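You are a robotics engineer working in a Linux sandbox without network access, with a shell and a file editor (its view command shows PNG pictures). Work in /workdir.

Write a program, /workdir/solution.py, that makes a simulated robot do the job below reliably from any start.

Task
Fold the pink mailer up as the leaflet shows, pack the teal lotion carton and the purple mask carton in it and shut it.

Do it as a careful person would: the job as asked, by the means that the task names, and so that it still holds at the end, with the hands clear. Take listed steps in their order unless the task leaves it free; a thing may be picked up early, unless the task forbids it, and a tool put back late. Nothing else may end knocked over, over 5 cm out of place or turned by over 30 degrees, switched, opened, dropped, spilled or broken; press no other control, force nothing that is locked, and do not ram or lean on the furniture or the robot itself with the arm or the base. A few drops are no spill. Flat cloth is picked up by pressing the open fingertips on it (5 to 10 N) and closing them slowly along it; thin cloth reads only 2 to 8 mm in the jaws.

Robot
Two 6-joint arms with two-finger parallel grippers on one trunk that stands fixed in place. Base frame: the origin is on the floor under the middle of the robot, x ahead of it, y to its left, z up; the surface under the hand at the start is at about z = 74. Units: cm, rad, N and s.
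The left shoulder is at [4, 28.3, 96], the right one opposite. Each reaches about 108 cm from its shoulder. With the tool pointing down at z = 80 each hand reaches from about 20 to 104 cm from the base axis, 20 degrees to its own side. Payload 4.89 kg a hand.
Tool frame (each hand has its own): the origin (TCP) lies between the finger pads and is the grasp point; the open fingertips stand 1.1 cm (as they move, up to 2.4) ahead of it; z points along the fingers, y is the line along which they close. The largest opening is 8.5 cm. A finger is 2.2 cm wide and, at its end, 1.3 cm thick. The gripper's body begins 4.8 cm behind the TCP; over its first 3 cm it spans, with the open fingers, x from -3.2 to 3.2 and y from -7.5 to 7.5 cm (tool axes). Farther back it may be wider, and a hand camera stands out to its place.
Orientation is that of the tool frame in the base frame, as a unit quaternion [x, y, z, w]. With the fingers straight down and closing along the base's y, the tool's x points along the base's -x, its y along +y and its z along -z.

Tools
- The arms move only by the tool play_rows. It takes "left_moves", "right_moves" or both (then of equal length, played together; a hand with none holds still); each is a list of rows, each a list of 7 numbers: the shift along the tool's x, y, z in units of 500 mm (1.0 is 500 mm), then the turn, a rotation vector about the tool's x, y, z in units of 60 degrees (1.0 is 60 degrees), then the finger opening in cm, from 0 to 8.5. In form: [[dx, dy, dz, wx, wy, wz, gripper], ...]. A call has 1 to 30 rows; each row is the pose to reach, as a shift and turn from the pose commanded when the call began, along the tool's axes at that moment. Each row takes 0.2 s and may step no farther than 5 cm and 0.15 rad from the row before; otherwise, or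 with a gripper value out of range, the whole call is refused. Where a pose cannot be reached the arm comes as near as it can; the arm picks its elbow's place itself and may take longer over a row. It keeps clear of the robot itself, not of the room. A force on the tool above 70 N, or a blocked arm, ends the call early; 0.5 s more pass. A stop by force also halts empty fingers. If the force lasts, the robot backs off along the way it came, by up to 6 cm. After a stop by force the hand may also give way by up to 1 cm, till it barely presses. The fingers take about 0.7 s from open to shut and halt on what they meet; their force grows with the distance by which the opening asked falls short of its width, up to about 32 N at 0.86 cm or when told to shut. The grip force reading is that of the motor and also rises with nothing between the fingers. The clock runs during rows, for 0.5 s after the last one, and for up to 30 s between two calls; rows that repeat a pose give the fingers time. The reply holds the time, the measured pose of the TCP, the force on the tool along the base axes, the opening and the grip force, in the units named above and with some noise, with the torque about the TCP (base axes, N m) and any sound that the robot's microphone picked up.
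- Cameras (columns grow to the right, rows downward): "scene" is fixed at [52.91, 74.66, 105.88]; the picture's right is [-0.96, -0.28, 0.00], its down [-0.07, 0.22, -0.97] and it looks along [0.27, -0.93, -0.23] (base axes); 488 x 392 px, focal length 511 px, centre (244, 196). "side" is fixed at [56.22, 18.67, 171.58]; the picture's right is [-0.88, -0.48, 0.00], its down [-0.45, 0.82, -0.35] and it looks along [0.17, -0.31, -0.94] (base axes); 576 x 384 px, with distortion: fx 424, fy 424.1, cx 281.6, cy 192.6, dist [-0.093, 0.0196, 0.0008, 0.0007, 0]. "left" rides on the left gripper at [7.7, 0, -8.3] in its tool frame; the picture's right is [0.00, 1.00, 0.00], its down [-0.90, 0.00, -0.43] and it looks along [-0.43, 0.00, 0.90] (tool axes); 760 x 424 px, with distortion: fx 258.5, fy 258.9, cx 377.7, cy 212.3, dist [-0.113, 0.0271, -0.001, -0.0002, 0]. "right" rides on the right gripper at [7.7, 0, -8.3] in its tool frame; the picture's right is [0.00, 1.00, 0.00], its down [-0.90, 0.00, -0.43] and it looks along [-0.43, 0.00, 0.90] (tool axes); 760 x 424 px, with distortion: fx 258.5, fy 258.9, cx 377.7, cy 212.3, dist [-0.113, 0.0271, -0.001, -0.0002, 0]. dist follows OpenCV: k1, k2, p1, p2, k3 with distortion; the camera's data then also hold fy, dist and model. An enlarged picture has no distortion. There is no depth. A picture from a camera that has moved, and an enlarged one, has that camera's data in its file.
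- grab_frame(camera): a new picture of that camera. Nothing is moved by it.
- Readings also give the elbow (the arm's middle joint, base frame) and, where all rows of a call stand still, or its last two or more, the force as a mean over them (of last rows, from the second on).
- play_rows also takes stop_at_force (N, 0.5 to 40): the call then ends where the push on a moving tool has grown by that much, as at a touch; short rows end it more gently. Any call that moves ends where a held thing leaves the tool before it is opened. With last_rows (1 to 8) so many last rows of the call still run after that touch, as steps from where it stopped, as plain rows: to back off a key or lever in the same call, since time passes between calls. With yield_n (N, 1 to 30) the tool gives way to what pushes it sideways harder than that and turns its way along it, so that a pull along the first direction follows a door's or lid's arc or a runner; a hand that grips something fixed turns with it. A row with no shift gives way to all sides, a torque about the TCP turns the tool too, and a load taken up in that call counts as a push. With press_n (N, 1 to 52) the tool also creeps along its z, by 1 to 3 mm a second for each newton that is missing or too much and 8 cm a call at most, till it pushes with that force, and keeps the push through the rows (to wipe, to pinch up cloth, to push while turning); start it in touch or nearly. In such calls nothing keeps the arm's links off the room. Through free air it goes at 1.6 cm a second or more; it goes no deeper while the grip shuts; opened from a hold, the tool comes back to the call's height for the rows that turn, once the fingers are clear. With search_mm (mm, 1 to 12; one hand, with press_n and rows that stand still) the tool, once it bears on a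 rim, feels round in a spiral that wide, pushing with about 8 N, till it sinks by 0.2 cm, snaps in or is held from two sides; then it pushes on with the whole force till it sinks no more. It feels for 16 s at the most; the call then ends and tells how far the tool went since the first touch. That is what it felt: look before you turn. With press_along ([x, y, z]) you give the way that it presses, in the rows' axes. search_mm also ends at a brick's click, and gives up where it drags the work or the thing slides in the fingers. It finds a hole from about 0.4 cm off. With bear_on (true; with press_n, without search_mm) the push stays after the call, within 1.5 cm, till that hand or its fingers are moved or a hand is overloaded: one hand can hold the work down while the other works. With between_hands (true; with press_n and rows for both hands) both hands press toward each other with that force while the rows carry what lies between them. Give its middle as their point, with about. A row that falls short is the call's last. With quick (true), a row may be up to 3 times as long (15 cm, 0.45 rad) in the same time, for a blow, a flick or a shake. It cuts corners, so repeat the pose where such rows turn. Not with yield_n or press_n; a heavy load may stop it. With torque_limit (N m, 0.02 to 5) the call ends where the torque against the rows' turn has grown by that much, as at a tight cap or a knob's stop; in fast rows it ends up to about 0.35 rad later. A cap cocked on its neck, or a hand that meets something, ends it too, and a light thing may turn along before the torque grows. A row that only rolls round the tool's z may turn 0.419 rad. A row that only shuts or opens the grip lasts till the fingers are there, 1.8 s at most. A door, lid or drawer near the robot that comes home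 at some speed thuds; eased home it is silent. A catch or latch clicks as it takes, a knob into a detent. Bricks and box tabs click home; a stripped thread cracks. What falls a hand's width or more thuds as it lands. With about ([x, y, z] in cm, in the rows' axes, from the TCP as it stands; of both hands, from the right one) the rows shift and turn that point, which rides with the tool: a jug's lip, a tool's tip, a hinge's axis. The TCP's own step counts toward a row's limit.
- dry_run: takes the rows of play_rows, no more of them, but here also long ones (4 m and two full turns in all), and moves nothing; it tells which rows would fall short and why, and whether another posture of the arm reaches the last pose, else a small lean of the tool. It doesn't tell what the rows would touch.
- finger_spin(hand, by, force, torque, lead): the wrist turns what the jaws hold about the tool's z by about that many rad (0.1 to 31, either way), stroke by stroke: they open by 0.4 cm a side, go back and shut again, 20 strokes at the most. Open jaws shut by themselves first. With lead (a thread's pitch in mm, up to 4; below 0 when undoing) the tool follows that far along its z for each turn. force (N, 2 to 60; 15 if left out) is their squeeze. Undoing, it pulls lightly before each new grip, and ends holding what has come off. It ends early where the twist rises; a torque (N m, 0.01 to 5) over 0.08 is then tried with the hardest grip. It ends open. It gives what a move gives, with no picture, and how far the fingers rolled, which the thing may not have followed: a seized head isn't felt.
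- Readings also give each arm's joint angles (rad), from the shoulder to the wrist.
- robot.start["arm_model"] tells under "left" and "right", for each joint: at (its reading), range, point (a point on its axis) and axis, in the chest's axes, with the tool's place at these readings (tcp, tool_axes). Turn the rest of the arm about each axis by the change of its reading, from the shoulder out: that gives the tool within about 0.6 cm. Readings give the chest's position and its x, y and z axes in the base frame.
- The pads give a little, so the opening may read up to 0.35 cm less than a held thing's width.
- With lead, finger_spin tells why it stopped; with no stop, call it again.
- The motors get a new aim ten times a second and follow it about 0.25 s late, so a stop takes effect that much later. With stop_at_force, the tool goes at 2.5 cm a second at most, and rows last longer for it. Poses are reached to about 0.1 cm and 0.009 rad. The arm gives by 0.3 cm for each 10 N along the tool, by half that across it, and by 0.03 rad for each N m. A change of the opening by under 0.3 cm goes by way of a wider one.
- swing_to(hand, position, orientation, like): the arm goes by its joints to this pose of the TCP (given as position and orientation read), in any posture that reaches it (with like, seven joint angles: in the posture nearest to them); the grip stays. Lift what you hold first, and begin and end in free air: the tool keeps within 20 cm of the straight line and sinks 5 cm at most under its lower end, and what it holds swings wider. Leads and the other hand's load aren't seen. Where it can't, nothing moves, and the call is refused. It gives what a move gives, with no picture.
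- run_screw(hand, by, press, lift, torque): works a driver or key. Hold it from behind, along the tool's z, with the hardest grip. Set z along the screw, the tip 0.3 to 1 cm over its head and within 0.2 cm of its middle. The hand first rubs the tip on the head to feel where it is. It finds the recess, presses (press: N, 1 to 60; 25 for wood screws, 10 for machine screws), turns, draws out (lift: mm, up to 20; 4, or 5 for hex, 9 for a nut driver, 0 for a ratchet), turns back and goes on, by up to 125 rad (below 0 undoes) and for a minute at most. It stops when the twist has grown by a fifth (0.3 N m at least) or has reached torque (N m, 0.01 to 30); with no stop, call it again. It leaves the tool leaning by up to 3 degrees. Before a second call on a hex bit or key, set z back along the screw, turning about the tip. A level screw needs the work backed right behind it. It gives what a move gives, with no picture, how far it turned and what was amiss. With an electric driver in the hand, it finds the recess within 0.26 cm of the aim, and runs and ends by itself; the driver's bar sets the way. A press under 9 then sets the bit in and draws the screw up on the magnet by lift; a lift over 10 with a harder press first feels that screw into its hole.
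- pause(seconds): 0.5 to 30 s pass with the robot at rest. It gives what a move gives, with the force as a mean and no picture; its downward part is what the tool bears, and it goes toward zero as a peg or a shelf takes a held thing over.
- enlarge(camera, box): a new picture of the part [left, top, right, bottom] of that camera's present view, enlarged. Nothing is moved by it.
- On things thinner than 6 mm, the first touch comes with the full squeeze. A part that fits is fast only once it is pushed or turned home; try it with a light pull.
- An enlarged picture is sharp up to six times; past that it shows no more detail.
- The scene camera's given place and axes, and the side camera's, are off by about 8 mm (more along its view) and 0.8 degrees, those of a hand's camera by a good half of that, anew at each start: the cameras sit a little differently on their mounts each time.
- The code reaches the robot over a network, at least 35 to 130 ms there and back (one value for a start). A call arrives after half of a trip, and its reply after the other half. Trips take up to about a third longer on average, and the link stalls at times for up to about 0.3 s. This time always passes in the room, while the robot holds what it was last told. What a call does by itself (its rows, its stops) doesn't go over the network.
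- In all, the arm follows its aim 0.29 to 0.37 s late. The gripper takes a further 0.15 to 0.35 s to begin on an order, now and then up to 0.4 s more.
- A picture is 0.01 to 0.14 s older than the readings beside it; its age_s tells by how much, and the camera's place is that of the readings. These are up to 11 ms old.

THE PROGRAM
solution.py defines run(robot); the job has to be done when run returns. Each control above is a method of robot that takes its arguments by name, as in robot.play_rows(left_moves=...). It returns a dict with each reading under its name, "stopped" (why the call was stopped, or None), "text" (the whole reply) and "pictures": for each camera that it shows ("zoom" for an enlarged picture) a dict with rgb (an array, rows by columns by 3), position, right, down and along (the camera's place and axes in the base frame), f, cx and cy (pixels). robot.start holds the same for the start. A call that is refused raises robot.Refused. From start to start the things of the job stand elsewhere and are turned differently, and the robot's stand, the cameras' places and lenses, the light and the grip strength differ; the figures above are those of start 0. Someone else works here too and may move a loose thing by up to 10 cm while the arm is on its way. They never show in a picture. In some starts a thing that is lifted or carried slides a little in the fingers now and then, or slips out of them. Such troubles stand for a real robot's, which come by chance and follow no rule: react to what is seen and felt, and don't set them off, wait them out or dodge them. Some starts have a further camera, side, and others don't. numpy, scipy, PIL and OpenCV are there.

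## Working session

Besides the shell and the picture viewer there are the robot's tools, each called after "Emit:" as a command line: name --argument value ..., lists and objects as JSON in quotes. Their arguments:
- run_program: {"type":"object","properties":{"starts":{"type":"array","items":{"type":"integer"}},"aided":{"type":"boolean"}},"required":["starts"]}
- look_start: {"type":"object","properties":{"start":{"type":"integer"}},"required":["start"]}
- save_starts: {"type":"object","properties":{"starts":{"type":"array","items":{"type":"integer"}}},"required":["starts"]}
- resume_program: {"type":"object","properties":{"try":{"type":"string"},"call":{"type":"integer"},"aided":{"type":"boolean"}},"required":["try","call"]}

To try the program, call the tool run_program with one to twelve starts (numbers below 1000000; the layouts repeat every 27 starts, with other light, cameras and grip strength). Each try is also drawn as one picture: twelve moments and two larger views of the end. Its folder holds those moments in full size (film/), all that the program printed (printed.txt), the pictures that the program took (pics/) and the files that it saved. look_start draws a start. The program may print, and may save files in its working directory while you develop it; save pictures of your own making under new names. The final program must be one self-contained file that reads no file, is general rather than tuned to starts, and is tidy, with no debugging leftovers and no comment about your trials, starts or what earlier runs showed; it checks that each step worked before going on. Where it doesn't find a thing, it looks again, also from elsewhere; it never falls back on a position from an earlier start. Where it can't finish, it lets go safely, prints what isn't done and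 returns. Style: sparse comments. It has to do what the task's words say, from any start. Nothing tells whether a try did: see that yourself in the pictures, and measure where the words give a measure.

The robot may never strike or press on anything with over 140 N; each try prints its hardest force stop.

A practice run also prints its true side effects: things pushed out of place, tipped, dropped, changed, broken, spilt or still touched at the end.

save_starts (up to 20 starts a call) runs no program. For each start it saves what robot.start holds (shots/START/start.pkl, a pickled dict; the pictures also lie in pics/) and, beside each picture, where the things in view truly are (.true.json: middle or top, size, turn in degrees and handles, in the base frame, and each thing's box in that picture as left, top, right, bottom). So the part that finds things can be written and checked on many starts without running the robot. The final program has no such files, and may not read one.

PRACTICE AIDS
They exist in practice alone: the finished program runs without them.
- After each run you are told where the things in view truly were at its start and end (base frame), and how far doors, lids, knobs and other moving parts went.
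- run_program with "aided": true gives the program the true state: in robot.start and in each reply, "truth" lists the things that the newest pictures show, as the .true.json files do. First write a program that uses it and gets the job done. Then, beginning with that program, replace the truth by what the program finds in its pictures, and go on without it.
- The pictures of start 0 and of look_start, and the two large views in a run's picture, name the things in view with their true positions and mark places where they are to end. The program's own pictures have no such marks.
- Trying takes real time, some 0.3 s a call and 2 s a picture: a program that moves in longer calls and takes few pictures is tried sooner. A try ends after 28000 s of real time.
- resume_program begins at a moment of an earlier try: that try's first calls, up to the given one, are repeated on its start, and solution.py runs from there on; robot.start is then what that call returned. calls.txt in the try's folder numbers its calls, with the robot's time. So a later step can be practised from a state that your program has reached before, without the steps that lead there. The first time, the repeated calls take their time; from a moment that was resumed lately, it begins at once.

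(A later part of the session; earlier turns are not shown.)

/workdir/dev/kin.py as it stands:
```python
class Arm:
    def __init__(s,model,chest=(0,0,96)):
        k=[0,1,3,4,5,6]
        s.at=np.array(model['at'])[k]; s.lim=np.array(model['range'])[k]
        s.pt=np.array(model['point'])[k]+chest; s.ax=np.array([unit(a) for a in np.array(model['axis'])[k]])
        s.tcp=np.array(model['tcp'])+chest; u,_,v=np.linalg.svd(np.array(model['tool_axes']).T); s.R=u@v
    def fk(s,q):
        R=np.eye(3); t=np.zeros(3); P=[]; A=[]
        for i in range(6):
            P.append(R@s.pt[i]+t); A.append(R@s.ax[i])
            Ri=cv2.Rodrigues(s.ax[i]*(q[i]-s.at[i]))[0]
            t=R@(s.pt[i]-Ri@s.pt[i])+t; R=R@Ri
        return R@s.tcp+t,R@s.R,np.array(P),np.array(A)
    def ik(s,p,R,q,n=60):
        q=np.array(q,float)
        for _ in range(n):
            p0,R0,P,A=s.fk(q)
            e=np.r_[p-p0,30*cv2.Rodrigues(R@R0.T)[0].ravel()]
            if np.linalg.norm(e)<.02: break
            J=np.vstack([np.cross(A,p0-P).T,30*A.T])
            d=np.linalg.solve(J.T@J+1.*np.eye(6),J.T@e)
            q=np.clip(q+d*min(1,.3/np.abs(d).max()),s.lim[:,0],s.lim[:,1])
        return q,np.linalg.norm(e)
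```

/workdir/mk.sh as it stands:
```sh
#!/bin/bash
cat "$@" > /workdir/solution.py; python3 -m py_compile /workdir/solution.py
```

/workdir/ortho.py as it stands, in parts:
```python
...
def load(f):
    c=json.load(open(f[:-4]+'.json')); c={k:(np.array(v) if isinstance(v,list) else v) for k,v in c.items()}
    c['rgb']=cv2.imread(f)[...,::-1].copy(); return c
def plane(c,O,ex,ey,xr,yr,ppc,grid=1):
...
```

View /workdir/start0/pics/000_side.png

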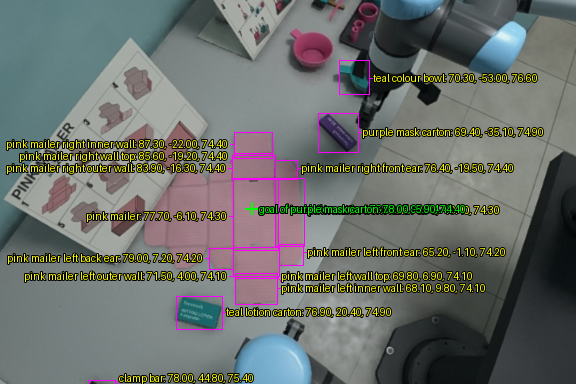

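View /workdir/start0/pics/000_scene.png

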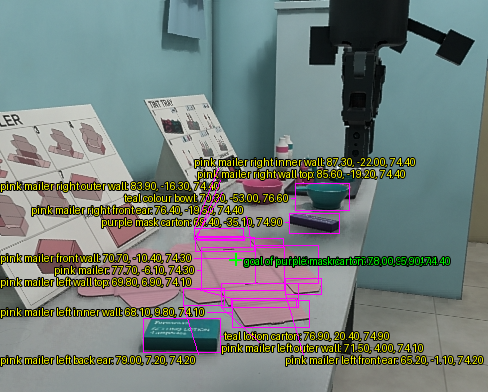

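```bash
cd /workdir; cat summ.py; python3 summ.py | head -60; ls dev; cat dev/e8.py; cat dev/e7.py
```

```text
import json,glob,pickle,os
import numpy as np
for s in range(27):
    T={}
    for f in glob.glob(f'shots/{s}/pics/*.true.json'):
        for t in json.load(open(f))['things']: T[t['name']]=t
    st=pickle.load(open(f'shots/{s}/start.pkl','rb'))
    m=T['pink mailer']
    print(s,'M',m['centre'],m['size'],m['yaw'],'| T',T['teal lotion carton']['centre'],T['teal lotion carton']['size'],T['teal lotion carton']['yaw'],'| P',T['purple mask carton']['centre'],T['purple mask carton']['size'],T['purple mask carton']['yaw'],'| in',T['pink mailer inside']['size'], list(st['pictures']), st['left_position'],st['right_position'],st['chest position'])
    print('    ',[k for k in T if 'mailer' not in k and 'carton' not in k], len([k for k in T if 'mailer' in k]))
0 M [77.7, -6.1, 74.3] [17.6, 10.3, 0.3] -59.0 | T [76.9, 20.4, 74.9] [9.0, 5.0, 1.8] -165.0 | P [69.4, -35.1, 74.9] [11.0, 3.4, 1.9] -21.0 | in [13.2, 7.6] ['scene', 'right', 'left', 'side'] [56.41, 21.11, 99.39] [61.95, -28.24, 102.55] [-0.0, -0.01, 96.0]
     ['teal colour bowl', 'clamp bar'] 12
1 M [78.8, 0.6, 74.1] [17.6, 10.3, 0.3] 119.0 | T [71.6, 27.0, 74.9] [9.0, 5.0, 1.8] 145.0 | P [78.7, -25.8, 74.9] [11.0, 3.4, 1.9] 180.0 | in [13.2, 7.6] ['scene', 'right', 'left', 'side'] [59.59, 28.38, 105.28] [70.82, -31.83, 99.35] [-0.0, -0.01, 96.0]
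     ['teal colour bowl', 'pink colour bowl'] 12
2 M [88.3, -7.7, 74.1] [17.6, 10.3, 0.3] 72.0 | T [95.0, 20.2, 74.9] [9.0, 5.0, 1.8] 107.0 | P [71.5, -33.9, 74.9] [11.0, 3.4, 1.9] 90.0 | in [13.2, 7.6] ['scene', 'right', 'left', 'side'] [71.02, 23.93, 99.34] [62.58, -25.68, 107.02] [0.01, 0.02, 96.0]
     ['clamp bar', 'bar rest'] 11
3 M [86.9, 15.5, 74.1] [17.6, 10.3, 0.3] 74.0 | T [72.1, 38.1, 74.9] [9.0, 5.0, 1.8] -160.0 | P [99.7, -15.4, 74.9] [11.0, 3.4, 1.9] 142.0 | in [13.2, 7.6] ['scene', 'right', 'left', 'side'] [62.51, 35.59, 103.61] [67.28, -16.97, 100.05] [-0.0, -0.01, 95.99]
     ['teal colour bowl', 'clamp bar'] 12
4 M [73.4, -2.7, 74.2] [17.6, 10.3, 0.3] -25.0 | T [73.1, 35.2, 74.9] [9.0, 5.0, 1.8] -97.0 | P [79.9, -31.2, 74.9] [11.0, 3.4, 1.9] 82.0 | in [13.2, 7.6] ['scene', 'right', 'left', 'side'] [59.56, 20.14, 99.67] [58.09, -24.05, 104.05] [-0.01, 0.0, 96.01]
     ['clamp bar'] 13
5 M [76.1, -19.8, 74.1] [17.6, 10.3, 0.3] 76.0 | T [84.9, 19.5, 74.9] [9.0, 5.0, 1.8] -20.0 | P [84.9, -42.8, 74.9] [11.0, 3.4, 1.9] -107.0 | in [13.2, 7.6] ['scene', 'right', 'left', 'side'] [61.15, 7.13, 97.95] [50.2, -36.94, 103.81] [-0.01, -0.02, 96.0]
     [] 14
6 M [69.4, -6.4, 74.2] [17.6, 10.3, 0.3] -95.0 | T [64.9, 23.5, 74.9] [9.0, 5.0, 1.8] 62.0 | P [83.8, -29.3, 74.9] [11.0, 3.4, 1.9] 132.0 | in [13.2, 7.6] ['scene', 'right', 'left', 'side'] [69.89, 26.78, 97.39] [52.03, -20.83, 107.16] [-0.0, -0.01, 96.0]
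     ['clamp bar', 'bar rest'] 10
7 M [69.0, 5.4, 74.1] [17.6, 10.3, 0.3] -92.0 | T [85.5, 27.0, 74.9] [9.0, 5.0, 1.8] -47.0 | P [81.1, -21.5, 74.9] [11.0, 3.4, 1.9] -8.0 | in [13.2, 7.6] ['scene', 'right', 'left', 'side'] [67.9, 35.01, 106.34] [62.33, -18.2, 100.22] [0.0, -0.0, 96.02]
     ['teal colour bowl'] 13
8 M [70.5, -0.9, 74.1] [17.6, 10.3, 0.3] -53.0 | T [70.9, 20.4, 74.9] [9.0, 5.0, 1.8] -97.0 | P [75.8, -33.1, 74.9] [11.0, 3.4, 1.9] -32.0 | in [13.2, 7.6] ['scene', 'right', 'left', 'side'] [64.84, 21.01, 98.17] [57.47, -29.76, 102.62] [-0.01, -0.01, 96.0]
     ['teal colour bowl'] 13
9 M [70.0, 9.9, 74.1] [17.6, 10.3, 0.3] -53.0 | T [65.0, 31.5, 74.9] [9.0, 5.0, 1.8] -19.0 | P [69.7, -20.4, 74.9] [11.0, 3.4, 1.9] -178.0 | in [13.2, 7.6] ['scene', 'right', 'left', 'side'] [65.01, 29.11, 99.46] [54.2, -14.24, 106.55] [0.01, -0.0, 96.0]
     [] 14
10 M [79.3, -3.8, 74.1] [17.6, 10.3, 0.3] -122.0 | T [74.7, 21.3, 74.9] [9.0, 5.0, 1.8] 100.0 | P [89.4, -35.1, 74.9] [11.0, 3.4, 1.9] -132.0 | in [13.2, 7.6] ['scene', 'right', 'left', 'side'] [51.01, 23.23, 107.64] [55.69, -32.8, 103.58] [0.01, -0.01, 96.01]
     ['teal colour bowl'] 7
11 M [71.7, 9.3, 74.1] [17.6, 10.3, 0.3] 155.0 | T [83.5, 25.0, 74.9] [9.0, 5.0, 1.8] 135.0 | P [80.7, -28.1, 74.9] [11.0, 3.4, 1.9] -23.0 | in [13.2, 7.6] ['scene', 'right', 'left', 'side'] [62.43, 34.32, 101.35] [52.98, -18.29, 107.72] [-0.0, 0.01, 96.01]
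     ['clamp bar', 'bar rest'] 10
12 M [87.4, -3.6, 74.1] [17.6, 10.3, 0.3] 123.0 | T [89.0, 19.2, 74.9] [9.0, 5.0, 1.8] -26.0 | P [87.5, -32.3, 74.9] [11.0, 3.4, 1.9] -113.0 | in [13.2, 7.6] ['scene', 'right', 'left', 'side'] [70.46, 29.22, 98.02] [61.62, -24.61, 101.8] [-0.0, 0.01, 96.01]
     ['clamp bar', 'bar rest'] 10
13 M [77.7, 0.1, 74.2] [17.6, 10.3, 0.3] -127.0 | T [69.3, 29.1, 74.9] [9.0, 5.0, 1.8] -63.0 | P [77.3, -27.7, 74.9] [11.0, 3.4, 1.9] -30.0 | in [13.2, 7.6] ['scene', 'right', 'left', 'side'] [63.16, 31.04, 105.76] [40.15, -61.14, 103.9] [-0.0, -0.0, 96.01]
     ['clamp bar', 'teal colour bowl', 'tint tray', 'bar rest'] 7
14 M [81.1, 16.7, 74.2] [17.6, 10.3, 0.3] 160.0 | T [88.4, 36.0, 74.9] [9.0, 5.0, 1.8] -43.0 | P [98.8, -16.2, 74.9] [11.0, 3.4, 1.9] -4.0 | in [13.2, 7.6] ['scene', 'right', 'left', 'side'] [52.08, 38.9, 98.39] [41.42, -56.12, 108.09] [0.01, -0.0, 96.0]
     ['clamp bar'] 9
15 M [70.1, 3.2, 74.1] [17.6, 10.3, 0.3] 117.0 | T [84.7, 41.5, 74.9] [9.0, 5.0, 1.8] 161.0 | P [74.6, -27.3, 74.9] [11.0, 3.4, 1.9] 51.0 | in [13.2, 7.6] ['scene', 'right', 'left', 'side'] [60.45, 35.19, 101.55] [53.39, -17.06, 104.61] [-0.01, 0.0, 96.0]
     ['clamp bar'] 12
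16 M [77.1, -5.7, 74.1] [17.6, 10.3, 0.3] -127.0 | T [65.9, 29.8, 74.9] [9.0, 5.0, 1.8] -137.0 | P [77.8, -36.2, 74.9] [11.0, 3.4, 1.9] 44.0 | in [13.2, 7.6] ['scene', 'right', 'left', 'side'] [62.13, 26.85, 107.37] [58.65, -33.48, 104.11] [0.0, 0.02, 96.01]
     ['teal colour bowl', 'clamp bar', 'bar rest'] 10
17 M [79.0, 14.4, 74.3] [17.6, 10.3, 0.3] -81.0 | T [70.0, 39.8, 74.9] [9.0, 5.0, 1.8] -93.0 | P [67.3, -12.7, 74.9] [11.0, 3.4, 1.9] -46.0 | in [13.2, 7.6] ['scene', 'right', 'left', 'side'] [54.79, 44.58, 98.24] [55.64, -6.83, 106.12] [-0.0, -0.01, 96.01]
     ['clamp bar', 'bar rest'] 10
18 M [79.7, -14.8, 74.3] [17.6, 10.3, 0.3] -17.0 | T [72.8, 18.6, 74.9] [9.0, 5.0, 1.8] -29.0 | P [70.1, -33.6, 74.9] [11.0, 3.4, 1.9] -5.0 | in [13.2, 7.6] ['scene', 'right', 'left', 'side'] [54.46, 13.22, 99.23] [57.6, -30.7, 107.45] [0.01, 0.01, 96.0]
     ['teal colour bowl', 'pink colour bowl'] 12
19 M [80.1, 0.3, 74.1] [17.6, 10.3, 0.3] -170.0 | T [75.2, 21.5, 74.9] [9.0, 5.0, 1.8] -93.0 | P [68.5, -27.9, 74.9] [11.0, 3.4, 1.9] -71.0 | in [13.2, 7.6] ['scene', 'right', 'left', 'side'] [57.69, 28.22, 103.44] [61.37, -25.53, 103.29] [-0.0, 0.02, 96.01]
     ['teal colour bowl', 'pink colour bowl'] 12
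20 M [72.9, -6.3, 74.1] [17.6, 10.3, 0.3] 40.0 | T [89.2, 32.9, 74.9] [9.0, 5.0, 1.8] -125.0 | P [87.5, -29.4, 74.9] [11.0, 3.4, 1.9] -108.0 | in [13.2, 7.6] ['scene', 'right', 'left', 'side'] [60.5, 21.82, 101.42] [55.25, -30.29, 99.46] [-0.01, -0.03, 96.0]
     ['teal colour bowl'] 13
21 M [79.8, -11.3, 74.2] [17.6, 10.3, 0.3] -42.0 | T [74.8, 21.8, 74.9] [9.0, 5.0, 1.8] 128.0 | P [84.3, -35.9, 74.9] [11.0, 3.4, 1.9] 76.0 | in [13.2, 7.6] ['scene', 'right', 'left', 'side'] [68.7, 18.1, 100.08] [63.97, -38.79, 98.68] [0.01, -0.01, 96.0]
     ['teal colour bowl', 'pink colour bowl', 'clamp bar'] 11
22 M [75.5, 1.2, 74.2] [17.6, 10.3, 0.3] -69.0 | T [72.1, 31.4, 74.9] [9.0, 5.0, 1.8] 124.0 | P [84.4, -27.0, 74.9] [11.0, 3.4, 1.9] 89.0 | in [13.2, 7.6] ['scene', 'right', 'left', 'side'] [55.74, 29.84, 99.22] [59.16, -22.03, 101.53] [0.0, 0.01, 96.0]
     ['clamp bar', 'bar rest'] 11
23 M [80.5, 20.6, 74.3] [17.6, 10.3, 0.3] -137.0 | T [70.3, 46.1, 74.9] [9.0, 5.0, 1.8] 68.0 | P [67.7, -4.5, 74.9] [11.0, 3.4, 1.9] -128.0 | in [13.2, 7.6] ['scene', 'right', 'left', 'side'] [58.59, 42.72, 101.37] [55.25, -9.44, 99.48] [-0.01, -0.01, 95.98]
     ['clamp bar', 'bar rest'] 10
24 M [69.0, 11.8, 74.1] [17.6, 10.3, 0.3] -19.0 | T [70.6, 44.9, 74.9] [9.0, 5.0, 1.8] 33.0 | P [70.9, -16.0, 74.9] [11.0, 3.4, 1.9] 102.0 | in [13.2, 7.6] ['scene', 'right', 'left', 'side'] [50.35, 38.49, 108.1] [55.42, -8.37, 102.57] [-0.01, -0.01, 96.01]
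     ['clamp bar'] 13
25 M [73.7, -20.5, 74.1] [17.6, 10.3, 0.3] -59.0 | T [75.9, 18.5, 74.9] [9.0, 5.0, 1.8] -149.0 | P [77.8, -44.6, 74.9] [11.0, 3.4, 1.9] -80.0 | in [13.2, 7.6] ['scene', 'right', 'left', 'side'] [55.25, 9.47, 100.33] [54.91, -40.27, 103.2] [0.01, 0.01, 96.01]
     ['teal colour bowl'] 13
26 M [77.6, -6.0, 74.1] [17.6, 10.3, 0.3] -123.0 | T [70.6, 14.6, 74.9] [9.0, 5.0, 1.8] -53.0 | P [77.0, -34.5, 74.9] [11.0, 3.4, 1.9] -178.0 | in [13.2, 7.6] ['scene', 'right', 'left', 'side'] [68.66, 27.5, 103.3] [71.38, -33.63, 97.33] [0.01, 0.01, 96.0]
     ['clamp bar', 'teal colour bowl', 'bar rest'] 10
e1.py
e2.py
e3.py
e4.py
e5.py
e6.py
e7.py
e8.py
kin.py
lib0.py
def run(robot):
    b=Bot(robot); m=b.truth()['pink mailer']; c=np.array(m['centre']); M=rz(m['yaw']); c[2]=74
    W=lambda *v: c+M@np.array(v,float)
    RR=b.cmd['right'][1]
    ang=lambda: b.truth()['front wall']['now']
    H=np.array([2,-5.15,.12])
    def at(a,r=4.3):
        a=np.radians(a); d=np.array([0,-np.cos(a),np.sin(a)]); n=np.array([0,np.sin(a),np.cos(a)])
        return tip(W(*(H+r*d-.12*n-1.1*np.array([0,1,0]))),RR)
    away=(at(90)[0]+M@[0,-4.8,-1],RR)
    b.move(right=[away],step=1); print('free',ang())
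    RL=b.cmd['left'][1]
    b.move(left=[(b.cmd['left'][0]+[0,0,2],RL,4)],step=.5)
    RL=frame(M@[.6,0,-.8],M@[0,-1,0])
    b.move(left=[tip(W(-5,9,2),RL,4)])
    b.move(left=[tip(W(-5,9,0),RL,4)],stop_at_force=3,step=.3)
    b.move(left=[b.cmd['left']]*6,press_n=25,bear_on=True,press_along=list(RL.T@[0,0,-1]))
    for a,hold in ((90,.5),(90,.5),(90,30),(125,.5),(140,.5),(150,.5)):
        w=[at(x) for x in np.linspace(90,a,6)]
        b.move(right=w,step=.5); b.last=robot.pause(seconds=hold); h=ang(); F=b.force('right')
        b.move(right=w[::-1]+[away],step=1)
        print(a,hold,'held',h,F,'free',ang())
    b.move(right=[tip(W(2,-10,8),RR),tip(W(2,-1.5,8),RR),tip(W(2,-1.5,4.5),RR)],step=2)
    for y in (-4.5,-5.3,-6.1,-7):
        b.move(right=[tip(W(2,y,4.5),RR)],step=.5); b.last=robot.pause(seconds=2); h=ang(); F=b.force('right')
        b.move(right=[tip(W(2,-2,4.5),RR)],step=.5)
        print('reverse held',h,F,'free',ang())
    b.move(right=[tip(W(2,-2,8),RR),tip(W(2,-10,8),RR),away],step=2)
    for a,hold in ((110,.5),(125,.5),(160,.5),(175,.5)):
        w=[at(x) for x in np.linspace(90,a,6)]
        b.move(right=w,step=.5); b.last=robot.pause(seconds=hold); h=ang(); F=b.force('right')
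        b.move(right=w[::-1]+[away],step=1)
        print(a,hold,'held',h,F,'free',ang())
def run(robot):
    b=Bot(robot); m=b.truth()['pink mailer']; c=np.array(m['centre']); M=rz(m['yaw']); c[2]=74
    def upd():
        nonlocal c,M
        m=b.truth()['pink mailer']; c=np.array(m['centre']); M=rz(m['yaw']); c[2]=74
    W=lambda *v: c+M@np.array(v,float)
    zoomT(b,W(3,-4,0),60)
    R=rz(m['yaw']+90)@DOWN
    b.move(left=[(c+[0,0,8],R,8.5),(c+[0,0,2],R,8.5)],right=[([50,-25,95],DOWN,0)])
    b.move(left=[(c+[0,0,0],R,8.5)],stop_at_force=3,step=.3)
    for N,a in ((3,20),(10,-20)):
        b.move(left=[b.cmd['left']]*3,press_n=N)
        r=b.move(left=[(None,rz(a)@b.cmd['left'][1])],turn=.04,press_n=N,say=f'rot{a}'); print(r['left_moment']); show(b.truth())
    b.move(left=[(b.cmd['left'][0]+[-2.5,0,0],None)],step=.4,press_n=8,say='drag'); show(b.truth())
    b.move(left=[(b.cmd['left'][0]+[0,0,4],None,8.5)],step=1); upd()
    RL=frame(M@[.7,0,-.7],M@[0,-1,0])
    RR=M@rz(90)@DOWN
    b.move(left=[tip(W(-4,3.5,6),RL,4),tip(W(-4,3.5,2),RL,4)],right=[tip(W(8,-3,12),RR)])
    b.move(left=[tip(W(-4,3.5,0),RL,4)],stop_at_force=3,step=.3)
    b.move(left=[b.cmd['left']]*6,press_n=35,bear_on=True,press_along=list(RL.T@[0,0,-1]),say='bear')
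    b.move(right=[tip(W(8,-3,1),RR)]); b.move(right=[tip(W(8,-3,0),RR)],stop_at_force=3,step=.3)
    b.move(right=[b.cmd['right']]*3,press_n=8)
    for k in range(2): b.move(right=[(b.cmd['right'][0]+M@[0,2,0],RR)],step=.2,press_n=8,say='slide'); show(b.truth())
    b.move(right=[(b.cmd['right'][0]+[0,0,3],RR)],step=1); upd()
    b.move(right=[tip(W(2,-13.5,3),RR),tip(W(2,-13.5,-1.5),RR)]+[(None,None)]*2)
    b.move(right=[tip(W(2,-11.5,-1.5),RR)],step=.15,stop_at_force=3,say='edge')
    al=list(RR.T@M[:,1])
    b.move(right=[(None,None)]*6,press_n=11,press_along=al,say='edge')
    b.move(right=[(b.cmd['right'][0]+[0,0,3],RR)],step=.1,press_n=10,press_along=al,say='lift'); show(b.truth())
    upd()
    H=np.array([2,-5.15,.12])
    def at(a,r=4.3):
        a=np.radians(a); d=np.array([0,-np.cos(a),np.sin(a)]); n=np.array([0,np.sin(a),np.cos(a)])
        return tip(W(*(H+r*d-.12*n-1.1*np.array([0,1,0]))),RR)
    b.move(right=[tip(W(2,-10,2),RR),at(90)],step=.4,say='90'); show(b.truth())
    for a in (90,105,120,135,150,165):
        w=[at(x) for x in np.linspace(90,a,6)]
        b.move(right=w,step=.5); b.move(right=[(None,None)]*8,say=f'h{a}')
        show(b.truth(),'held')
        b.move(right=w[::-1]+[(at(90)[0]+M@[0,-4.5,-1],RR)],step=1)
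        show(b.truth(),'free')
```

```bash
cd /workdir; cat > o27.py <<'E'
from ortho import *
import sys
ims=[]
for s in map(int,sys.argv[1:]):
    c=load(f'shots/{s}/pics/000_side.png') if 0 else None
    import glob
    f=sorted(glob.glob(f'shots/{s}/pics/*side.png'))[0]; c=load(f)
    im=plane(c,np.array([0,0,74.]),np.array([0,-1.,0]),np.array([1.,0,0]),(-70,70),(45,115),3.4,10)
    cv2.putText(im,str(s),(30,30),0,.8,(255,255,0),2); ims.append(im)
rows=[np.hstack(ims[i:i+3]) for i in range(0,len(ims),3)]
cv2.imwrite('m.png',np.vstack(rows)[...,::-1])
E
python3 o27.py 1 2 3 5 14 15 17 20 23 24 25 26
```

```text
(no output)
```

View /workdir/m.png

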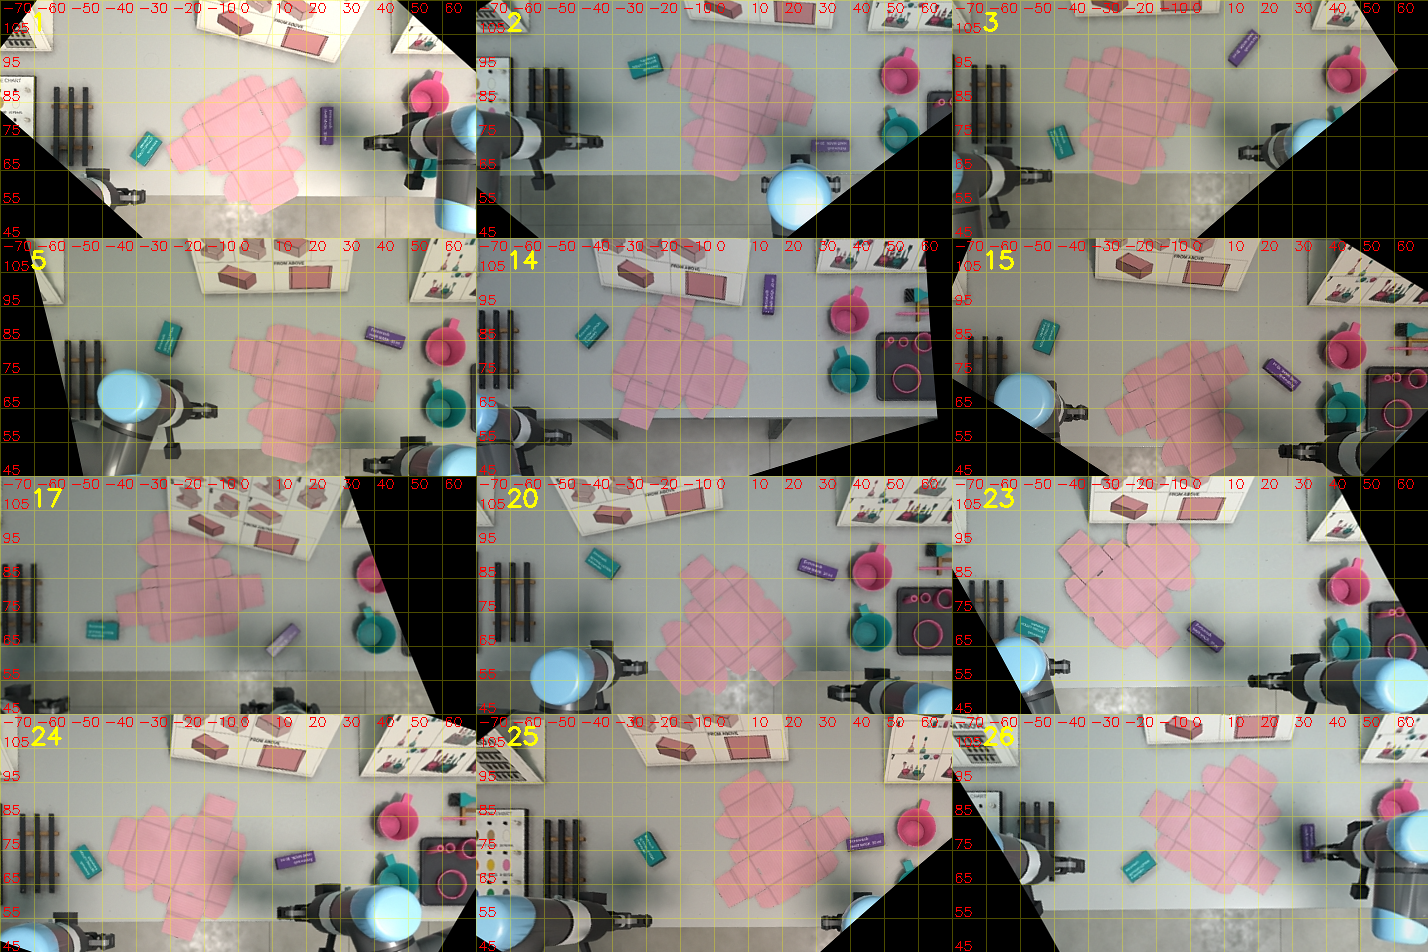

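```bash
cd /workdir; cat > dev/core.py <<'E'
import cv2
import numpy as np
from scipy.spatial.transform import Rotation as Rot

HANDS = ('left', 'right')
HAND = {-1: 'left', 1: 'right'}
UP = np.array([0., 0., 1.])
DOWN = np.diag([-1., 1., -1.])
SHUT, OPEN = 0., 8.5
CARD = .24


class Trouble(Exception):
    pass


def vec(*v):
    return np.array(v, float)


def unit(v):
    return np.asarray(v, float) / np.linalg.norm(v)


def sin(deg):
    return np.sin(np.radians(deg))


def cos(deg):
    return np.cos(np.radians(deg))


def wrap(deg):
    return (deg + 180) % 360 - 180


def rotv(v):
    return cv2.Rodrigues(np.asarray(v, float))[0]


def rz(deg):
    return rotv([0, 0, np.radians(deg)])


def turn_between(a, b):
    return Rot.from_matrix(a.T @ b).as_rotvec()


def split(R):
    """Tool orientation as a lean vector and a roll from straight down."""
    axis = np.cross(UP, -R[:, 2])
    size = np.linalg.norm(axis)
    lean = axis / size * np.arctan2(size, -R[2, 2]) if size > 1e-9 else np.zeros(3)
    Z = rotv(-lean) @ R @ DOWN
    return np.r_[lean[:2], np.arctan2(Z[1, 0], Z[0, 0])]


def join(a):
    return rotv([a[0], a[1], 0]) @ rotv([0, 0, a[2]]) @ DOWN


def tip_length(grip):
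    return np.sqrt(5.7 ** 2 - max(grip / 2 - .68, 0) ** 2) - 3.31


def tip(point, R, grip=SHUT):
    """Pose that puts the middle of the fingertips at the point."""
    return point - R[:, 2] * tip_length(grip), R, grip


def against(point, normal, R, grip=SHUT):
    """Pose in which the fingertips just touch the face with this outward normal."""
    x, y, z = np.abs(normal @ R)
    return tip(point + normal * (1.1 * x + grip / 2 * y + max(.75 * y, 1.3 * y - .6 * z)), R, grip)


def shifted(pose, by):
    return pose[0] + by, pose[1], pose[2]


def backed(pose, by):
    return shifted(pose, -by * pose[1][:, 2])


class Place:
    """Frame on the table: x to the right (mirrored for side -1), y ahead, z up."""

    def __init__(self, origin, yaw=-90., side=1):
        self.origin, self.yaw, self.side = np.asarray(origin, float), yaw, side
        self.axes = rz(yaw) @ np.diag([side, 1., 1.])

    def on(self, side):
        return Place(self.origin, self.yaw, side)

    def at(self, *p):
        return self.origin + self.axes @ vec(*p)

    def dir(self, *v):
        return self.axes @ vec(*v)

    def local(self, p):
        return (np.asarray(p) - self.origin) @ self.axes

    def tool(self, toward=0., lean=0., roll=0.):
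        """Tool leaning toward an azimuth; at roll 0 its camera is on the near side, at 90 toward +x."""
        axis = np.cross(UP, self.dir(cos(toward), sin(toward), 0))
        return rotv(axis * np.radians(lean)) @ rz(self.yaw + 90 + self.side * roll) @ DOWN


class Arms:
    def __init__(self, robot):
        self.robot, self.last = robot, robot.start
        self.aim = {}
        for h in HANDS:
            grip = self.opening(h)
            self.aim[h] = (*self.pose(h), min(grip, OPEN) if grip > .45 else SHUT)

    def pose(self, h):
        return vec(*self.last[h + '_position']), Rot.from_quat(self.last[h + '_orientation']).as_matrix()

    def opening(self, h):
        return self.last[h + '_opening']

    def force(self, h):
        return vec(*self.last.get(h + '_mean force', self.last[h + '_ft_force']))

    def rows(self, ways, step, turn):
        now = {h: self.aim[h] for h in ways}
        rows = {h: [] for h in ways}
        for k in range(max(map(len, ways.values()))):
            goal = {h: w[min(k, len(w) - 1)] for h, w in ways.items()}
            ends = {h: (split(now[h][1]), split(goal[h][1])) for h in ways}
            n = max(max(np.linalg.norm(goal[h][0] - now[h][0]) / step, np.linalg.norm(b - a) * 1.15 / turn)
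                    for h, (a, b) in ends.items())
            n = max(1, int(np.ceil(n - 1e-6)))
            for h, (a, b) in ends.items():
                (p, _, g), (q, _, e) = now[h], goal[h]
                rows[h] += [(p + (q - p) * t, join(a + (b - a) * t), g + (e - g) * t) for t in np.arange(1, n + 1) / n]
            now = goal
        return rows

    def move(self, ways, step=3.5, turn=.14, settle=0, **options):
        """Play waypoints (position, orientation, opening) per hand; returns why it stopped, if it did."""
        rows = {h: r + r[-1:] * settle for h, r in self.rows(ways, step, turn).items()}
        for i in range(0, len(next(iter(rows.values()))), 30):
            moves = {}
            for h, r in rows.items():
                p0, R0, _ = self.aim[h]
                moves[h + '_moves'] = [[*map(float, (p - p0) @ R0 / 50), *map(float, turn_between(R0, R) / np.radians(60)),
                                        float(np.clip(g, SHUT, OPEN))] for p, R, g in r[i:i + 30]]
            self.last = reply = self.robot.play_rows(**moves, **options)
            stopped = reply['stopped']
            for h, r in rows.items():
                goal = r[i:i + 30][-1]
                short = any('out of reach' in k and h in k for k in reply)
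                self.aim[h] = (*self.pose(h), goal[2]) if stopped or short or 'press_n' in options else goal
                if short:
                    stopped = stopped or 'out of reach'
            if stopped:
                return stopped

    def go(self, h, *way, **options):
        stopped = self.move({h: way}, **options)
        if stopped and 'stop_at_force' not in options:
            raise Trouble(f'the {h} hand was stopped: {stopped}')
        return stopped

    def both(self, left, right, **options):
        stopped = self.move({'left': left, 'right': right}, **options)
        if stopped:
            raise Trouble(f'the hands were stopped: {stopped}')

    def grip(self, h, opening):
        self.go(h, (*self.aim[h][:2], opening), settle=1)
        return self.opening(h)

    def shift(self, h, by, **options):
        return self.go(h, shifted(self.aim[h], by), **options)

    def bear(self, h, newtons):
        """Press straight down and keep pressing."""
        along = [float(v) for v in -UP @ self.aim[h][1]]
        self.go(h, self.aim[h], settle=6, press_n=newtons, press_along=along, bear_on=True)
E
cat > dev/dbg.py <<'E'
np.set_printoptions(precision=2, suppress=True, linewidth=170)
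def _proj(c,P):
    d=np.asarray(P,float)-np.asarray(c['position']); z=d@c['along']
    return np.array([c['f']*(d@c['right'])/z+c['cx'],c['f']*(d@c['down'])/z+c['cy']])
_CAM={}
def snap(A,P,half=70,cam='side'):
    if cam not in _CAM: _CAM[cam]=A.robot.start.get('pictures',{}).get(cam) or A.robot.grab_frame(camera=cam)['pictures'][cam]
    c=_CAM[cam]; u=_proj(c,P); H,W=c['rgb'].shape[:2]
    b=[max(0,u[0]-half*W/H),max(0,u[1]-half),min(W,u[0]+half*W/H),min(H,u[1]+half)]
    r=A.robot.enlarge(camera=cam,box=[int(x) for x in b]); A.last={**A.last,'truth':r.get('truth',[])}
def truth(A):
    t=A.last.get('truth') or []
    if isinstance(t,dict): t=t.get('things',t)
    return {x['name'].replace('pink mailer ',''):x for x in t}
_SH={'front wall':'F','back wall':'B','lid':'L','tuck flap':'T','right front ear':'rfe','left front ear':'lfe','right back ear':'rbe','left back ear':'lbe','right outer wall':'ro','left outer wall':'lo','right wall top':'rt','left wall top':'lt','right inner wall':'ri','left inner wall':'li'}
def note(A,tag,hands=''):
    T=truth(A); m=T.get('pink mailer')
    s=' '.join(f"{_SH.get(k,k)}={v['now']:.0f}" for k,v in T.items() if 'now' in v and abs(v['now'])>.9)
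    f=' '.join(f"{h[0]}F{np.round(A.force(h),1)}g{A.opening(h):.2f}" for h in HANDS if h[0] in hands)
    snd=[f'{k}:{v}' for k,v in A.last.items() if any(w in (k+str(v)[:200]).lower() for w in ('sound','click','thud','heard')) and k not in('text','truth')]
    print(f"t{A.last['time']:.0f} {tag}",(f"{m['centre']} {m['yaw']:.0f} t{m['tilt']:.0f}" if m else ''),s,f,*snd)
E
cat > dev/steps.py <<'E'


PRESS_POINTS = [(18.5, 0), (-18.5, 0), (12, 0), (-12, 0), (0, -8.5), (6, -8.5), (-6, -8.5), (0, 23.5),
                (5, 18.5), (-5, 18.5), (0, 13), (6, 8), (-6, 8), (6, 0), (-6, 0)]
MIDDLE = (0, 4.5, 0)


def within_reach(side, p):
    return np.hypot(p[0] - 4, p[1] + 28.3 * side) < 91


class Job:
    def __init__(self, robot):
        self.arms = Arms(robot)
        self.top = 74.

    def plan_stroke(self, blank, goal):
        """Largest part of the way that two fingertips pressed on the blank can slide it."""
        start, end, turn = blank.at(*MIDDLE), goal.at(*MIDDLE), wrap(goal.yaw - blank.yaw)
        if start[0] > end[0] + 5 and abs(turn) > 35:
            turn = 0.
        best = None
        for part in np.linspace(1, .1, 10):
            if abs(turn * part) > 62:
                continue
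            way = []
            for t in np.linspace(0, part, 9):
                yaw = blank.yaw + turn * t
                way.append(Place(start + (end - start) * t - rz(yaw) @ MIDDLE, yaw))
            tracks = [np.array([w.at(x, y, CARD) for w in way]) for x, y in PRESS_POINTS]
            tracks = [t for t in tracks if t[:, 0].min() > self.edge + 2.5 and t[:, 0].max() < self.edge + 34]
            for a in [t for t in tracks if all(within_reach(-1, p) for p in t)]:
                for b in [t for t in tracks if all(within_reach(1, p) for p in t)]:
                    span = np.linalg.norm(a[0] - b[0])
                    score = part * min(span, 34) ** 1.5 + .01 * span
                    if (a - b)[:, 1].min() > 15 and (best is None or score > best[0]):
                        best = score, a, b, turn * part
        if best is None:
            raise Trouble('the blank is out of reach')
        return best[1:]

    def slide(self, blank, goal):
        left, right, turn = self.plan_stroke(blank, goal)
        ways = []
        for side, track in ((-1, left), (1, right)):
            frame = Place(goal.origin, -90, side)
            rolls = np.linspace(-turn / 2, turn / 2, len(track)) * side
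            ways.append([against(p, UP, frame.tool(-45, 24, r)) for p, r in zip(track, rolls)])
        arms = self.arms
        arms.both(*([shifted(w[0], 9 * UP), shifted(w[0], .7 * UP)] for w in ways), settle=2)
        arms.both(*([arms.aim[h]] for h in HANDS), settle=6, press_n=7)
        note(arms,'pressed','lr')
        slips = [arms.aim[h][0] - w[0][0] for h, w in zip(HANDS, ways)]
        arms.both(*([shifted(p, d) for p in w[1:]] for w, d in zip(ways, slips)), step=1, press_n=7)
        note(arms,f'slid {turn:.0f} {slips}','lr')
        arms.both(*([shifted(arms.aim[h], .8 * UP), shifted(arms.aim[h], 1.8 * UP), shifted(arms.aim[h], 10 * UP)] for h in HANDS))

    def bring_to_edge(self):
        goal = Place([self.edge + 12.5, self.centre, self.top], 90)
        for _ in range(9):
            blank = self.find_blank()
            off = blank.origin - goal.origin
            if abs(wrap(blank.yaw - goal.yaw)) < 7 and abs(off[0]) < 1.5 and abs(off[1]) < 3:
                return blank
            self.slide(blank, goal)
        raise Trouble('the blank does not slide into place')

    def fold_wall(self, place, length, to):
        """Lift the near wall where it overhangs the table and crease it well past upright."""
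        arms = self.arms
        frame = place.on(-1 if place.origin[1] > 0 else 1)
        pusher, holder = HAND[frame.side], HAND[-frame.side]
        hold = against(frame.at(-12.3, 3, CARD), UP, frame.tool(180, 56, 90))
        x = -4.5 if length > 10 else -6.3

        def push(angle, radius):
            normal = frame.dir(0, -sin(angle), -cos(angle))
            point = frame.at(x, -5.15 - radius * cos(angle), .12 + radius * sin(angle)) + normal * .12
            return against(point, normal, frame.tool(-90, np.interp(angle, [95, 150], [56, 36])))

        far = length - (2.6 if length > 10 else 1.9)
        under = shifted(push(0, far), -1.6 * UP)
        before = shifted(under, frame.dir(0, -5, 0))
        arms.move({holder: [shifted(hold, 10 * UP), shifted(hold, .6 * UP)], pusher: [shifted(before, 9 * UP), before]})
        arms.bear(holder, 22)
        note(arms,'hold','lr')
        arms.go(pusher, under, step=2)
        arms.go(pusher, *[push(a, far) for a in (0, 15, 30, 45)], step=1.2)
        note(arms,'45','lr')
        arms.go(pusher, *[push(a, far) for a in (60, 75, 85)], push(90, 4.4), step=1.6)
        note(arms,'90','lr')
        arms.go(pusher, *[push(a, 4.4) for a in np.linspace(100, 130, 3)], step=.6)
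        note(arms,'130','lr')
        arms.go(pusher, *[push(a, 4.4) for a in np.linspace(135, to, 4)], step=.4,settle=2)
        note(arms,'over','lr')
        arms.go(pusher, *[push(a, 4.4) for a in np.linspace(to, 70, 5)], backed(push(70, 4.4), 6), step=1.5)
        arms.go(holder, shifted(arms.aim[holder], .8 * UP), shifted(arms.aim[holder], 2 * UP), backed(arms.aim[holder], 12))
        note(arms,'free','lr')
E
cat > dev/aid.py <<'E'

    def find_blank(self):
        T=truth(self.arms)
        if 'pink mailer' not in T: snap(self.arms,[70,0,74],120); T=truth(self.arms)
        m=T['pink mailer']
        return Place([*m['centre'][:2],self.top],m['yaw'])
E
cat > dev/main.py <<'E'

def run(robot):
    j=Job(robot); j.edge=53; j.centre=-4; A=j.arms
    A.both([(*A.aim['left'][:2],SHUT)],[(*A.aim['right'][:2],SHUT)])
    b=j.bring_to_edge()
    snap(A,b.origin,90)
    j.fold_wall(Place(b.origin,b.yaw-180),21.45,148)
    snap(A,b.origin+8*UP,110,'scene'); snap(A,b.origin,90); note(A,'end'); print(truth(A).get('tuck flap'),list(truth(A)))
E
sed -i 's/frame.tool(180, 56, 90)/frame.tool(180, 56, 90)/' dev/steps.py
./mk.sh dev/core.py dev/dbg.py dev/steps.py dev/aid.py dev/main.py
```

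```text
(no output)
```

Emit:
run_program --starts '[5]' --aided true

```text
start 5: the program crashed; ended at 30 s after 13 calls; force stops 0; side effects: none; picture: runs/013_start5/film.png
truly, at the start (base frame, cm): pink mailer middle [76.1, -19.8, 74.1], turned 76.0 degrees; teal lotion carton middle [84.9, 19.5, 74.9], turned -20.0 degrees; pink mailer inside top [75.7, -19.7, 74.3], turned 76.0 degrees; purple mask carton middle [84.9, -42.8, 74.9], turned -107.0 degrees; pink mailer right lid wing middle [62.6, -6.3, 74.1], turned to 0.0 degrees (shut 90.0, open 0.0); pink mailer right back ear middle [70.8, -7.5, 74.1], turned to 0.0 degrees (shut 90.0, open 0.0); pink mailer right inner wall middle [80.5, -1.8, 74.1], turned to -0.0 degrees (shut 90.0, open 0.0); pink mailer right wall top middle [79.7, -5.0, 74.1], turned to -0.0 degrees (shut 90.0, open 0.0); pink mailer left lid wing middle [58.0, -25.6, 74.1], turned to 0.0 degrees (shut 90.0, open 0.0); pink mailer tuck flap middle [52.9, -14.2, 74.1], turned to -0.0 degrees (shut 90.0, open 0.0); pink mailer lid middle [60.3, -16.0, 74.1], turned to -0.0 degrees (shut 90.0, open 0.0); pink mailer right outer wall middle [78.9, -8.3, 74.1], turned to -0.0 degrees (shut 90.0, open 0.0); pink mailer left back ear middle [65.7, -28.4, 74.1], turned to 0.0 degrees (shut 90.0, open 0.0); pink mailer back wall middle [68.1, -17.9, 74.1], turned to -0.0 degrees (shut 90.0, open 0.0); pink mailer left inner wall middle [71.7, -37.9, 74.1], turned to -0.0 degrees (shut 90.0, open 0.0); pink mailer left wall top middle [72.5, -34.7, 74.1], turned to -0.0 degrees (shut 90.0, open 0.0)
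truly, at the end (base frame, cm): pink mailer middle [66.2, -4.4, 74.1], turned 91.0 degrees; teal lotion carton middle [84.9, 19.5, 74.9], turned -20.0 degrees; pink mailer inside top [65.8, -4.4, 74.3], turned 91.0 degrees; purple mask carton middle [84.9, -42.8, 74.9], turned -107.0 degrees; pink mailer right wall top middle [66.0, 10.9, 74.2], turned to -0.0 degrees (shut 90.0, open 0.0); pink mailer right outer wall middle [66.1, 7.5, 74.2], turned to 0.0 degrees (shut 90.0, open 0.0); pink mailer right inner wall middle [66.0, 14.2, 74.1], turned to 0.0 degrees (shut 90.0, open 0.0); pink mailer right front ear middle [74.1, 6.4, 74.2], turned to -0.0 degrees (shut 90.0, open 0.0); pink mailer tuck flap middle [42.3, -4.8, 74.1], turned to -0.0 degrees (shut 90.0, open 0.0); pink mailer right back ear middle [58.0, 6.2, 74.2], turned to 0.0 degrees (shut 90.0, open 0.0); pink mailer front wall middle [74.4, -4.3, 74.2], turned to 0.1 degrees (shut 90.0, open 0.0); pink mailer lid middle [50.0, -4.7, 74.1], turned to -0.1 degrees (shut 90.0, open 0.0); pink mailer right lid wing middle [49.9, 5.3, 74.2], turned to 0.2 degrees (shut 90.0, open 0.0); pink mailer back wall middle [58.0, -4.5, 74.2], turned to 0.0 degrees (shut 90.0, open 0.0); pink mailer left lid wing middle [50.1, -14.6, 74.2], turned to 0.1 degrees (shut 90.0, open 0.0); pink mailer left front ear middle [74.5, -15.1, 74.2], turned to 0.0 degrees (shut 90.0, open 0.0)
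truly, parts that move: pink mailer right lid wing turns from 90 (shut) to 0 (open) degrees: 0 at the start, 0 to 0.2 on the way, 0.2 at the end; pink mailer right back ear turns from 90 (shut) to 0 (open) degrees: 0 at the start, 0 to 0 on the way, 0 at the end; pink mailer right inner wall turns from 90 (shut) to 0 (open) degrees: -0 at the start, -0 to 0.4 on the way, 0 at the end; pink mailer right wall top turns from 90 (shut) to 0 (open) degrees: -0 at the start, -0.3 to -0 on the way, -0 at the end; pink mailer left lid wing turns from 90 (shut) to 0 (open) degrees: 0 at the start, 0 to 0.1 on the way, 0.1 at the end; pink mailer tuck flap turns from 90 (shut) to 0 (open) degrees: -0 at the start, -0 to -0 on the way, -0 at the end; pink mailer lid turns from 90 (shut) to 0 (open) degrees: -0 at the start, -0.1 to -0 on the way, -0.1 at the end; pink mailer right outer wall turns from 90 (shut) to 0 (open) degrees: -0 at the start, -0.2 to -0 on the way, 0 at the end
t7 pressed [76.2, -19.8, 74.2] 76 t0  lF[-0.7  1.2  3.1]g0.00 rF[-1.2 -1.4  3. ]g0.02
t13 slid 14 [array([ 0.38, -0.31, -0.05]), array([ 0.27,  0.23, -0.07])] [68.3, -6.6, 74.2] 90 t0  lF[ 7.8 -9.3 27.2]g0.00 rF[ 0.5 -0.1  1.9]g0.02
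t19 pressed [68.1, -6.3, 74.2] 90 t0  lF[ 1.1 -1.6  9.3]g0.00 rF[-1.4 -1.2  3.2]g0.02
t21 slid 0 [array([-0.32,  0.21, -0.14]), array([ 0.38,  0.21, -0.09])] [66.4, -4.5, 74.2] 91 t0  lF[ 4.9 -4.9 14.1]g0.00 rF[ 2.2 -2.4  7.2]g0.02
t29 hold [66.2, -4.4, 74.1] 91 t0  lF[ 0.  0. -0.]g0.00 rF[-0.   0.   0.2]g0.02
Traceback (most recent call last):
  File "solution.py", line 315, in run
    j.fold_wall(Place(b.origin,b.yaw-180),21.45,148)
    ~~~~~~~~~~~^^^^^^^^^^^^^^^^^^^^^^^^^^^^^^^^^^^^^
  File "solution.py", line 291, in fold_wall
    arms.go(pusher, under, step=2)
    ~~~~~~~^^^^^^^^^^^^^^^^^^^^^^^
  File "solution.py", line 165, in go
    raise Trouble(f'the {h} hand was stopped: {stopped}')
<run_path>.Trouble: the right hand was stopped: out of reach
```

```bash
cd /workdir; cut -c1-260 runs/013_start5/calls.txt | tail -8; cat reach.py | head -30; python3 - <<'E'
import pickle
s=pickle.load(open('shots/0/start.pkl','rb'))
print(s['arm_model']['right'])
E
```

```text
6 16.7 s play_rows
7 18.8 s play_rows
8 21.1 s play_rows
9 22.8 s play_rows
10 22.9 s enlarge
11 26.8 s play_rows
12 28.9 s play_rows
13 29.9 s play_rows
exec(open('dev/lib0.py').read()); exec(open('dev/kin.py').read())
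st=pickle.load(open('shots/0/start.pkl','rb'))
A=Arm(st['arm_model']['right'])
print('tip x reach for right hand, z=77')
for name,z in (('down',[0,0,-1]),('fwd45',[1,0,-1]),('fwd90',[1,0,0]),('back35',[-.57,0,-.82]),('back45',[-1,0,-1]),('left45',[0,1,-1]),('left60',[0,.87,-.5]),('right35',[0,-.57,-.82])):
    o=[]
    for y in (-25,-10,0,10,20):
        R=frame(z,[0,1,0]) if z[1]==0 else frame(z,[1,0,0]); q=A.at; ok=[]
        for x in range(45,120,1):
            q,e=A.ik(tip(np.array([x,y,77.]),R)[0],R,q,30)
            if e<.1 and q[2]>.25: ok.append(x)
        o.append((y,ok[0],ok[-1]) if ok else (y,None))
    print(name,o)
{'at': [0.00681, 0.19897, 0.0, 1.6537, 1.85267, 1.5708, 0.00716], 'range': [[-2.96706, 2.96706], [-1.65806, 1.95477], [0.0, 0.0], [0.03491, 2.86234], [-1.15192, 4.76475], [-2.96706, 2.96706], [-3.05433, 3.05433]], 'point': [[6.0, -42.0, 0.0], [5.91, -28.2, 0.0], [5.91, -28.2, 0.0], [14.4, -41.24, 41.66], [52.05, -40.99, 30.75], [51.96, -28.29, 30.75], [61.96, -28.22, 20.75]], 'axis': [[0.0, 0.0, 1.0], [-0.0068, 1.0, 0.0], [0.0, 0.0, 0.0], [-0.0068, 1.0, 0.0], [0.0068, -1.0, 0.0], [-1.0, -0.0068, 0.0], [0.0, -0.0001, -1.0]], 'slides': [False, False, False, False, False, False, False], 'tcp': [61.96, -28.22, 6.55], 'tool_axes': [[-1.0, 0.0002, 0.0], [0.0002, 1.0, -0.0001], [0.0, -0.0001, -1.0]]}
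```

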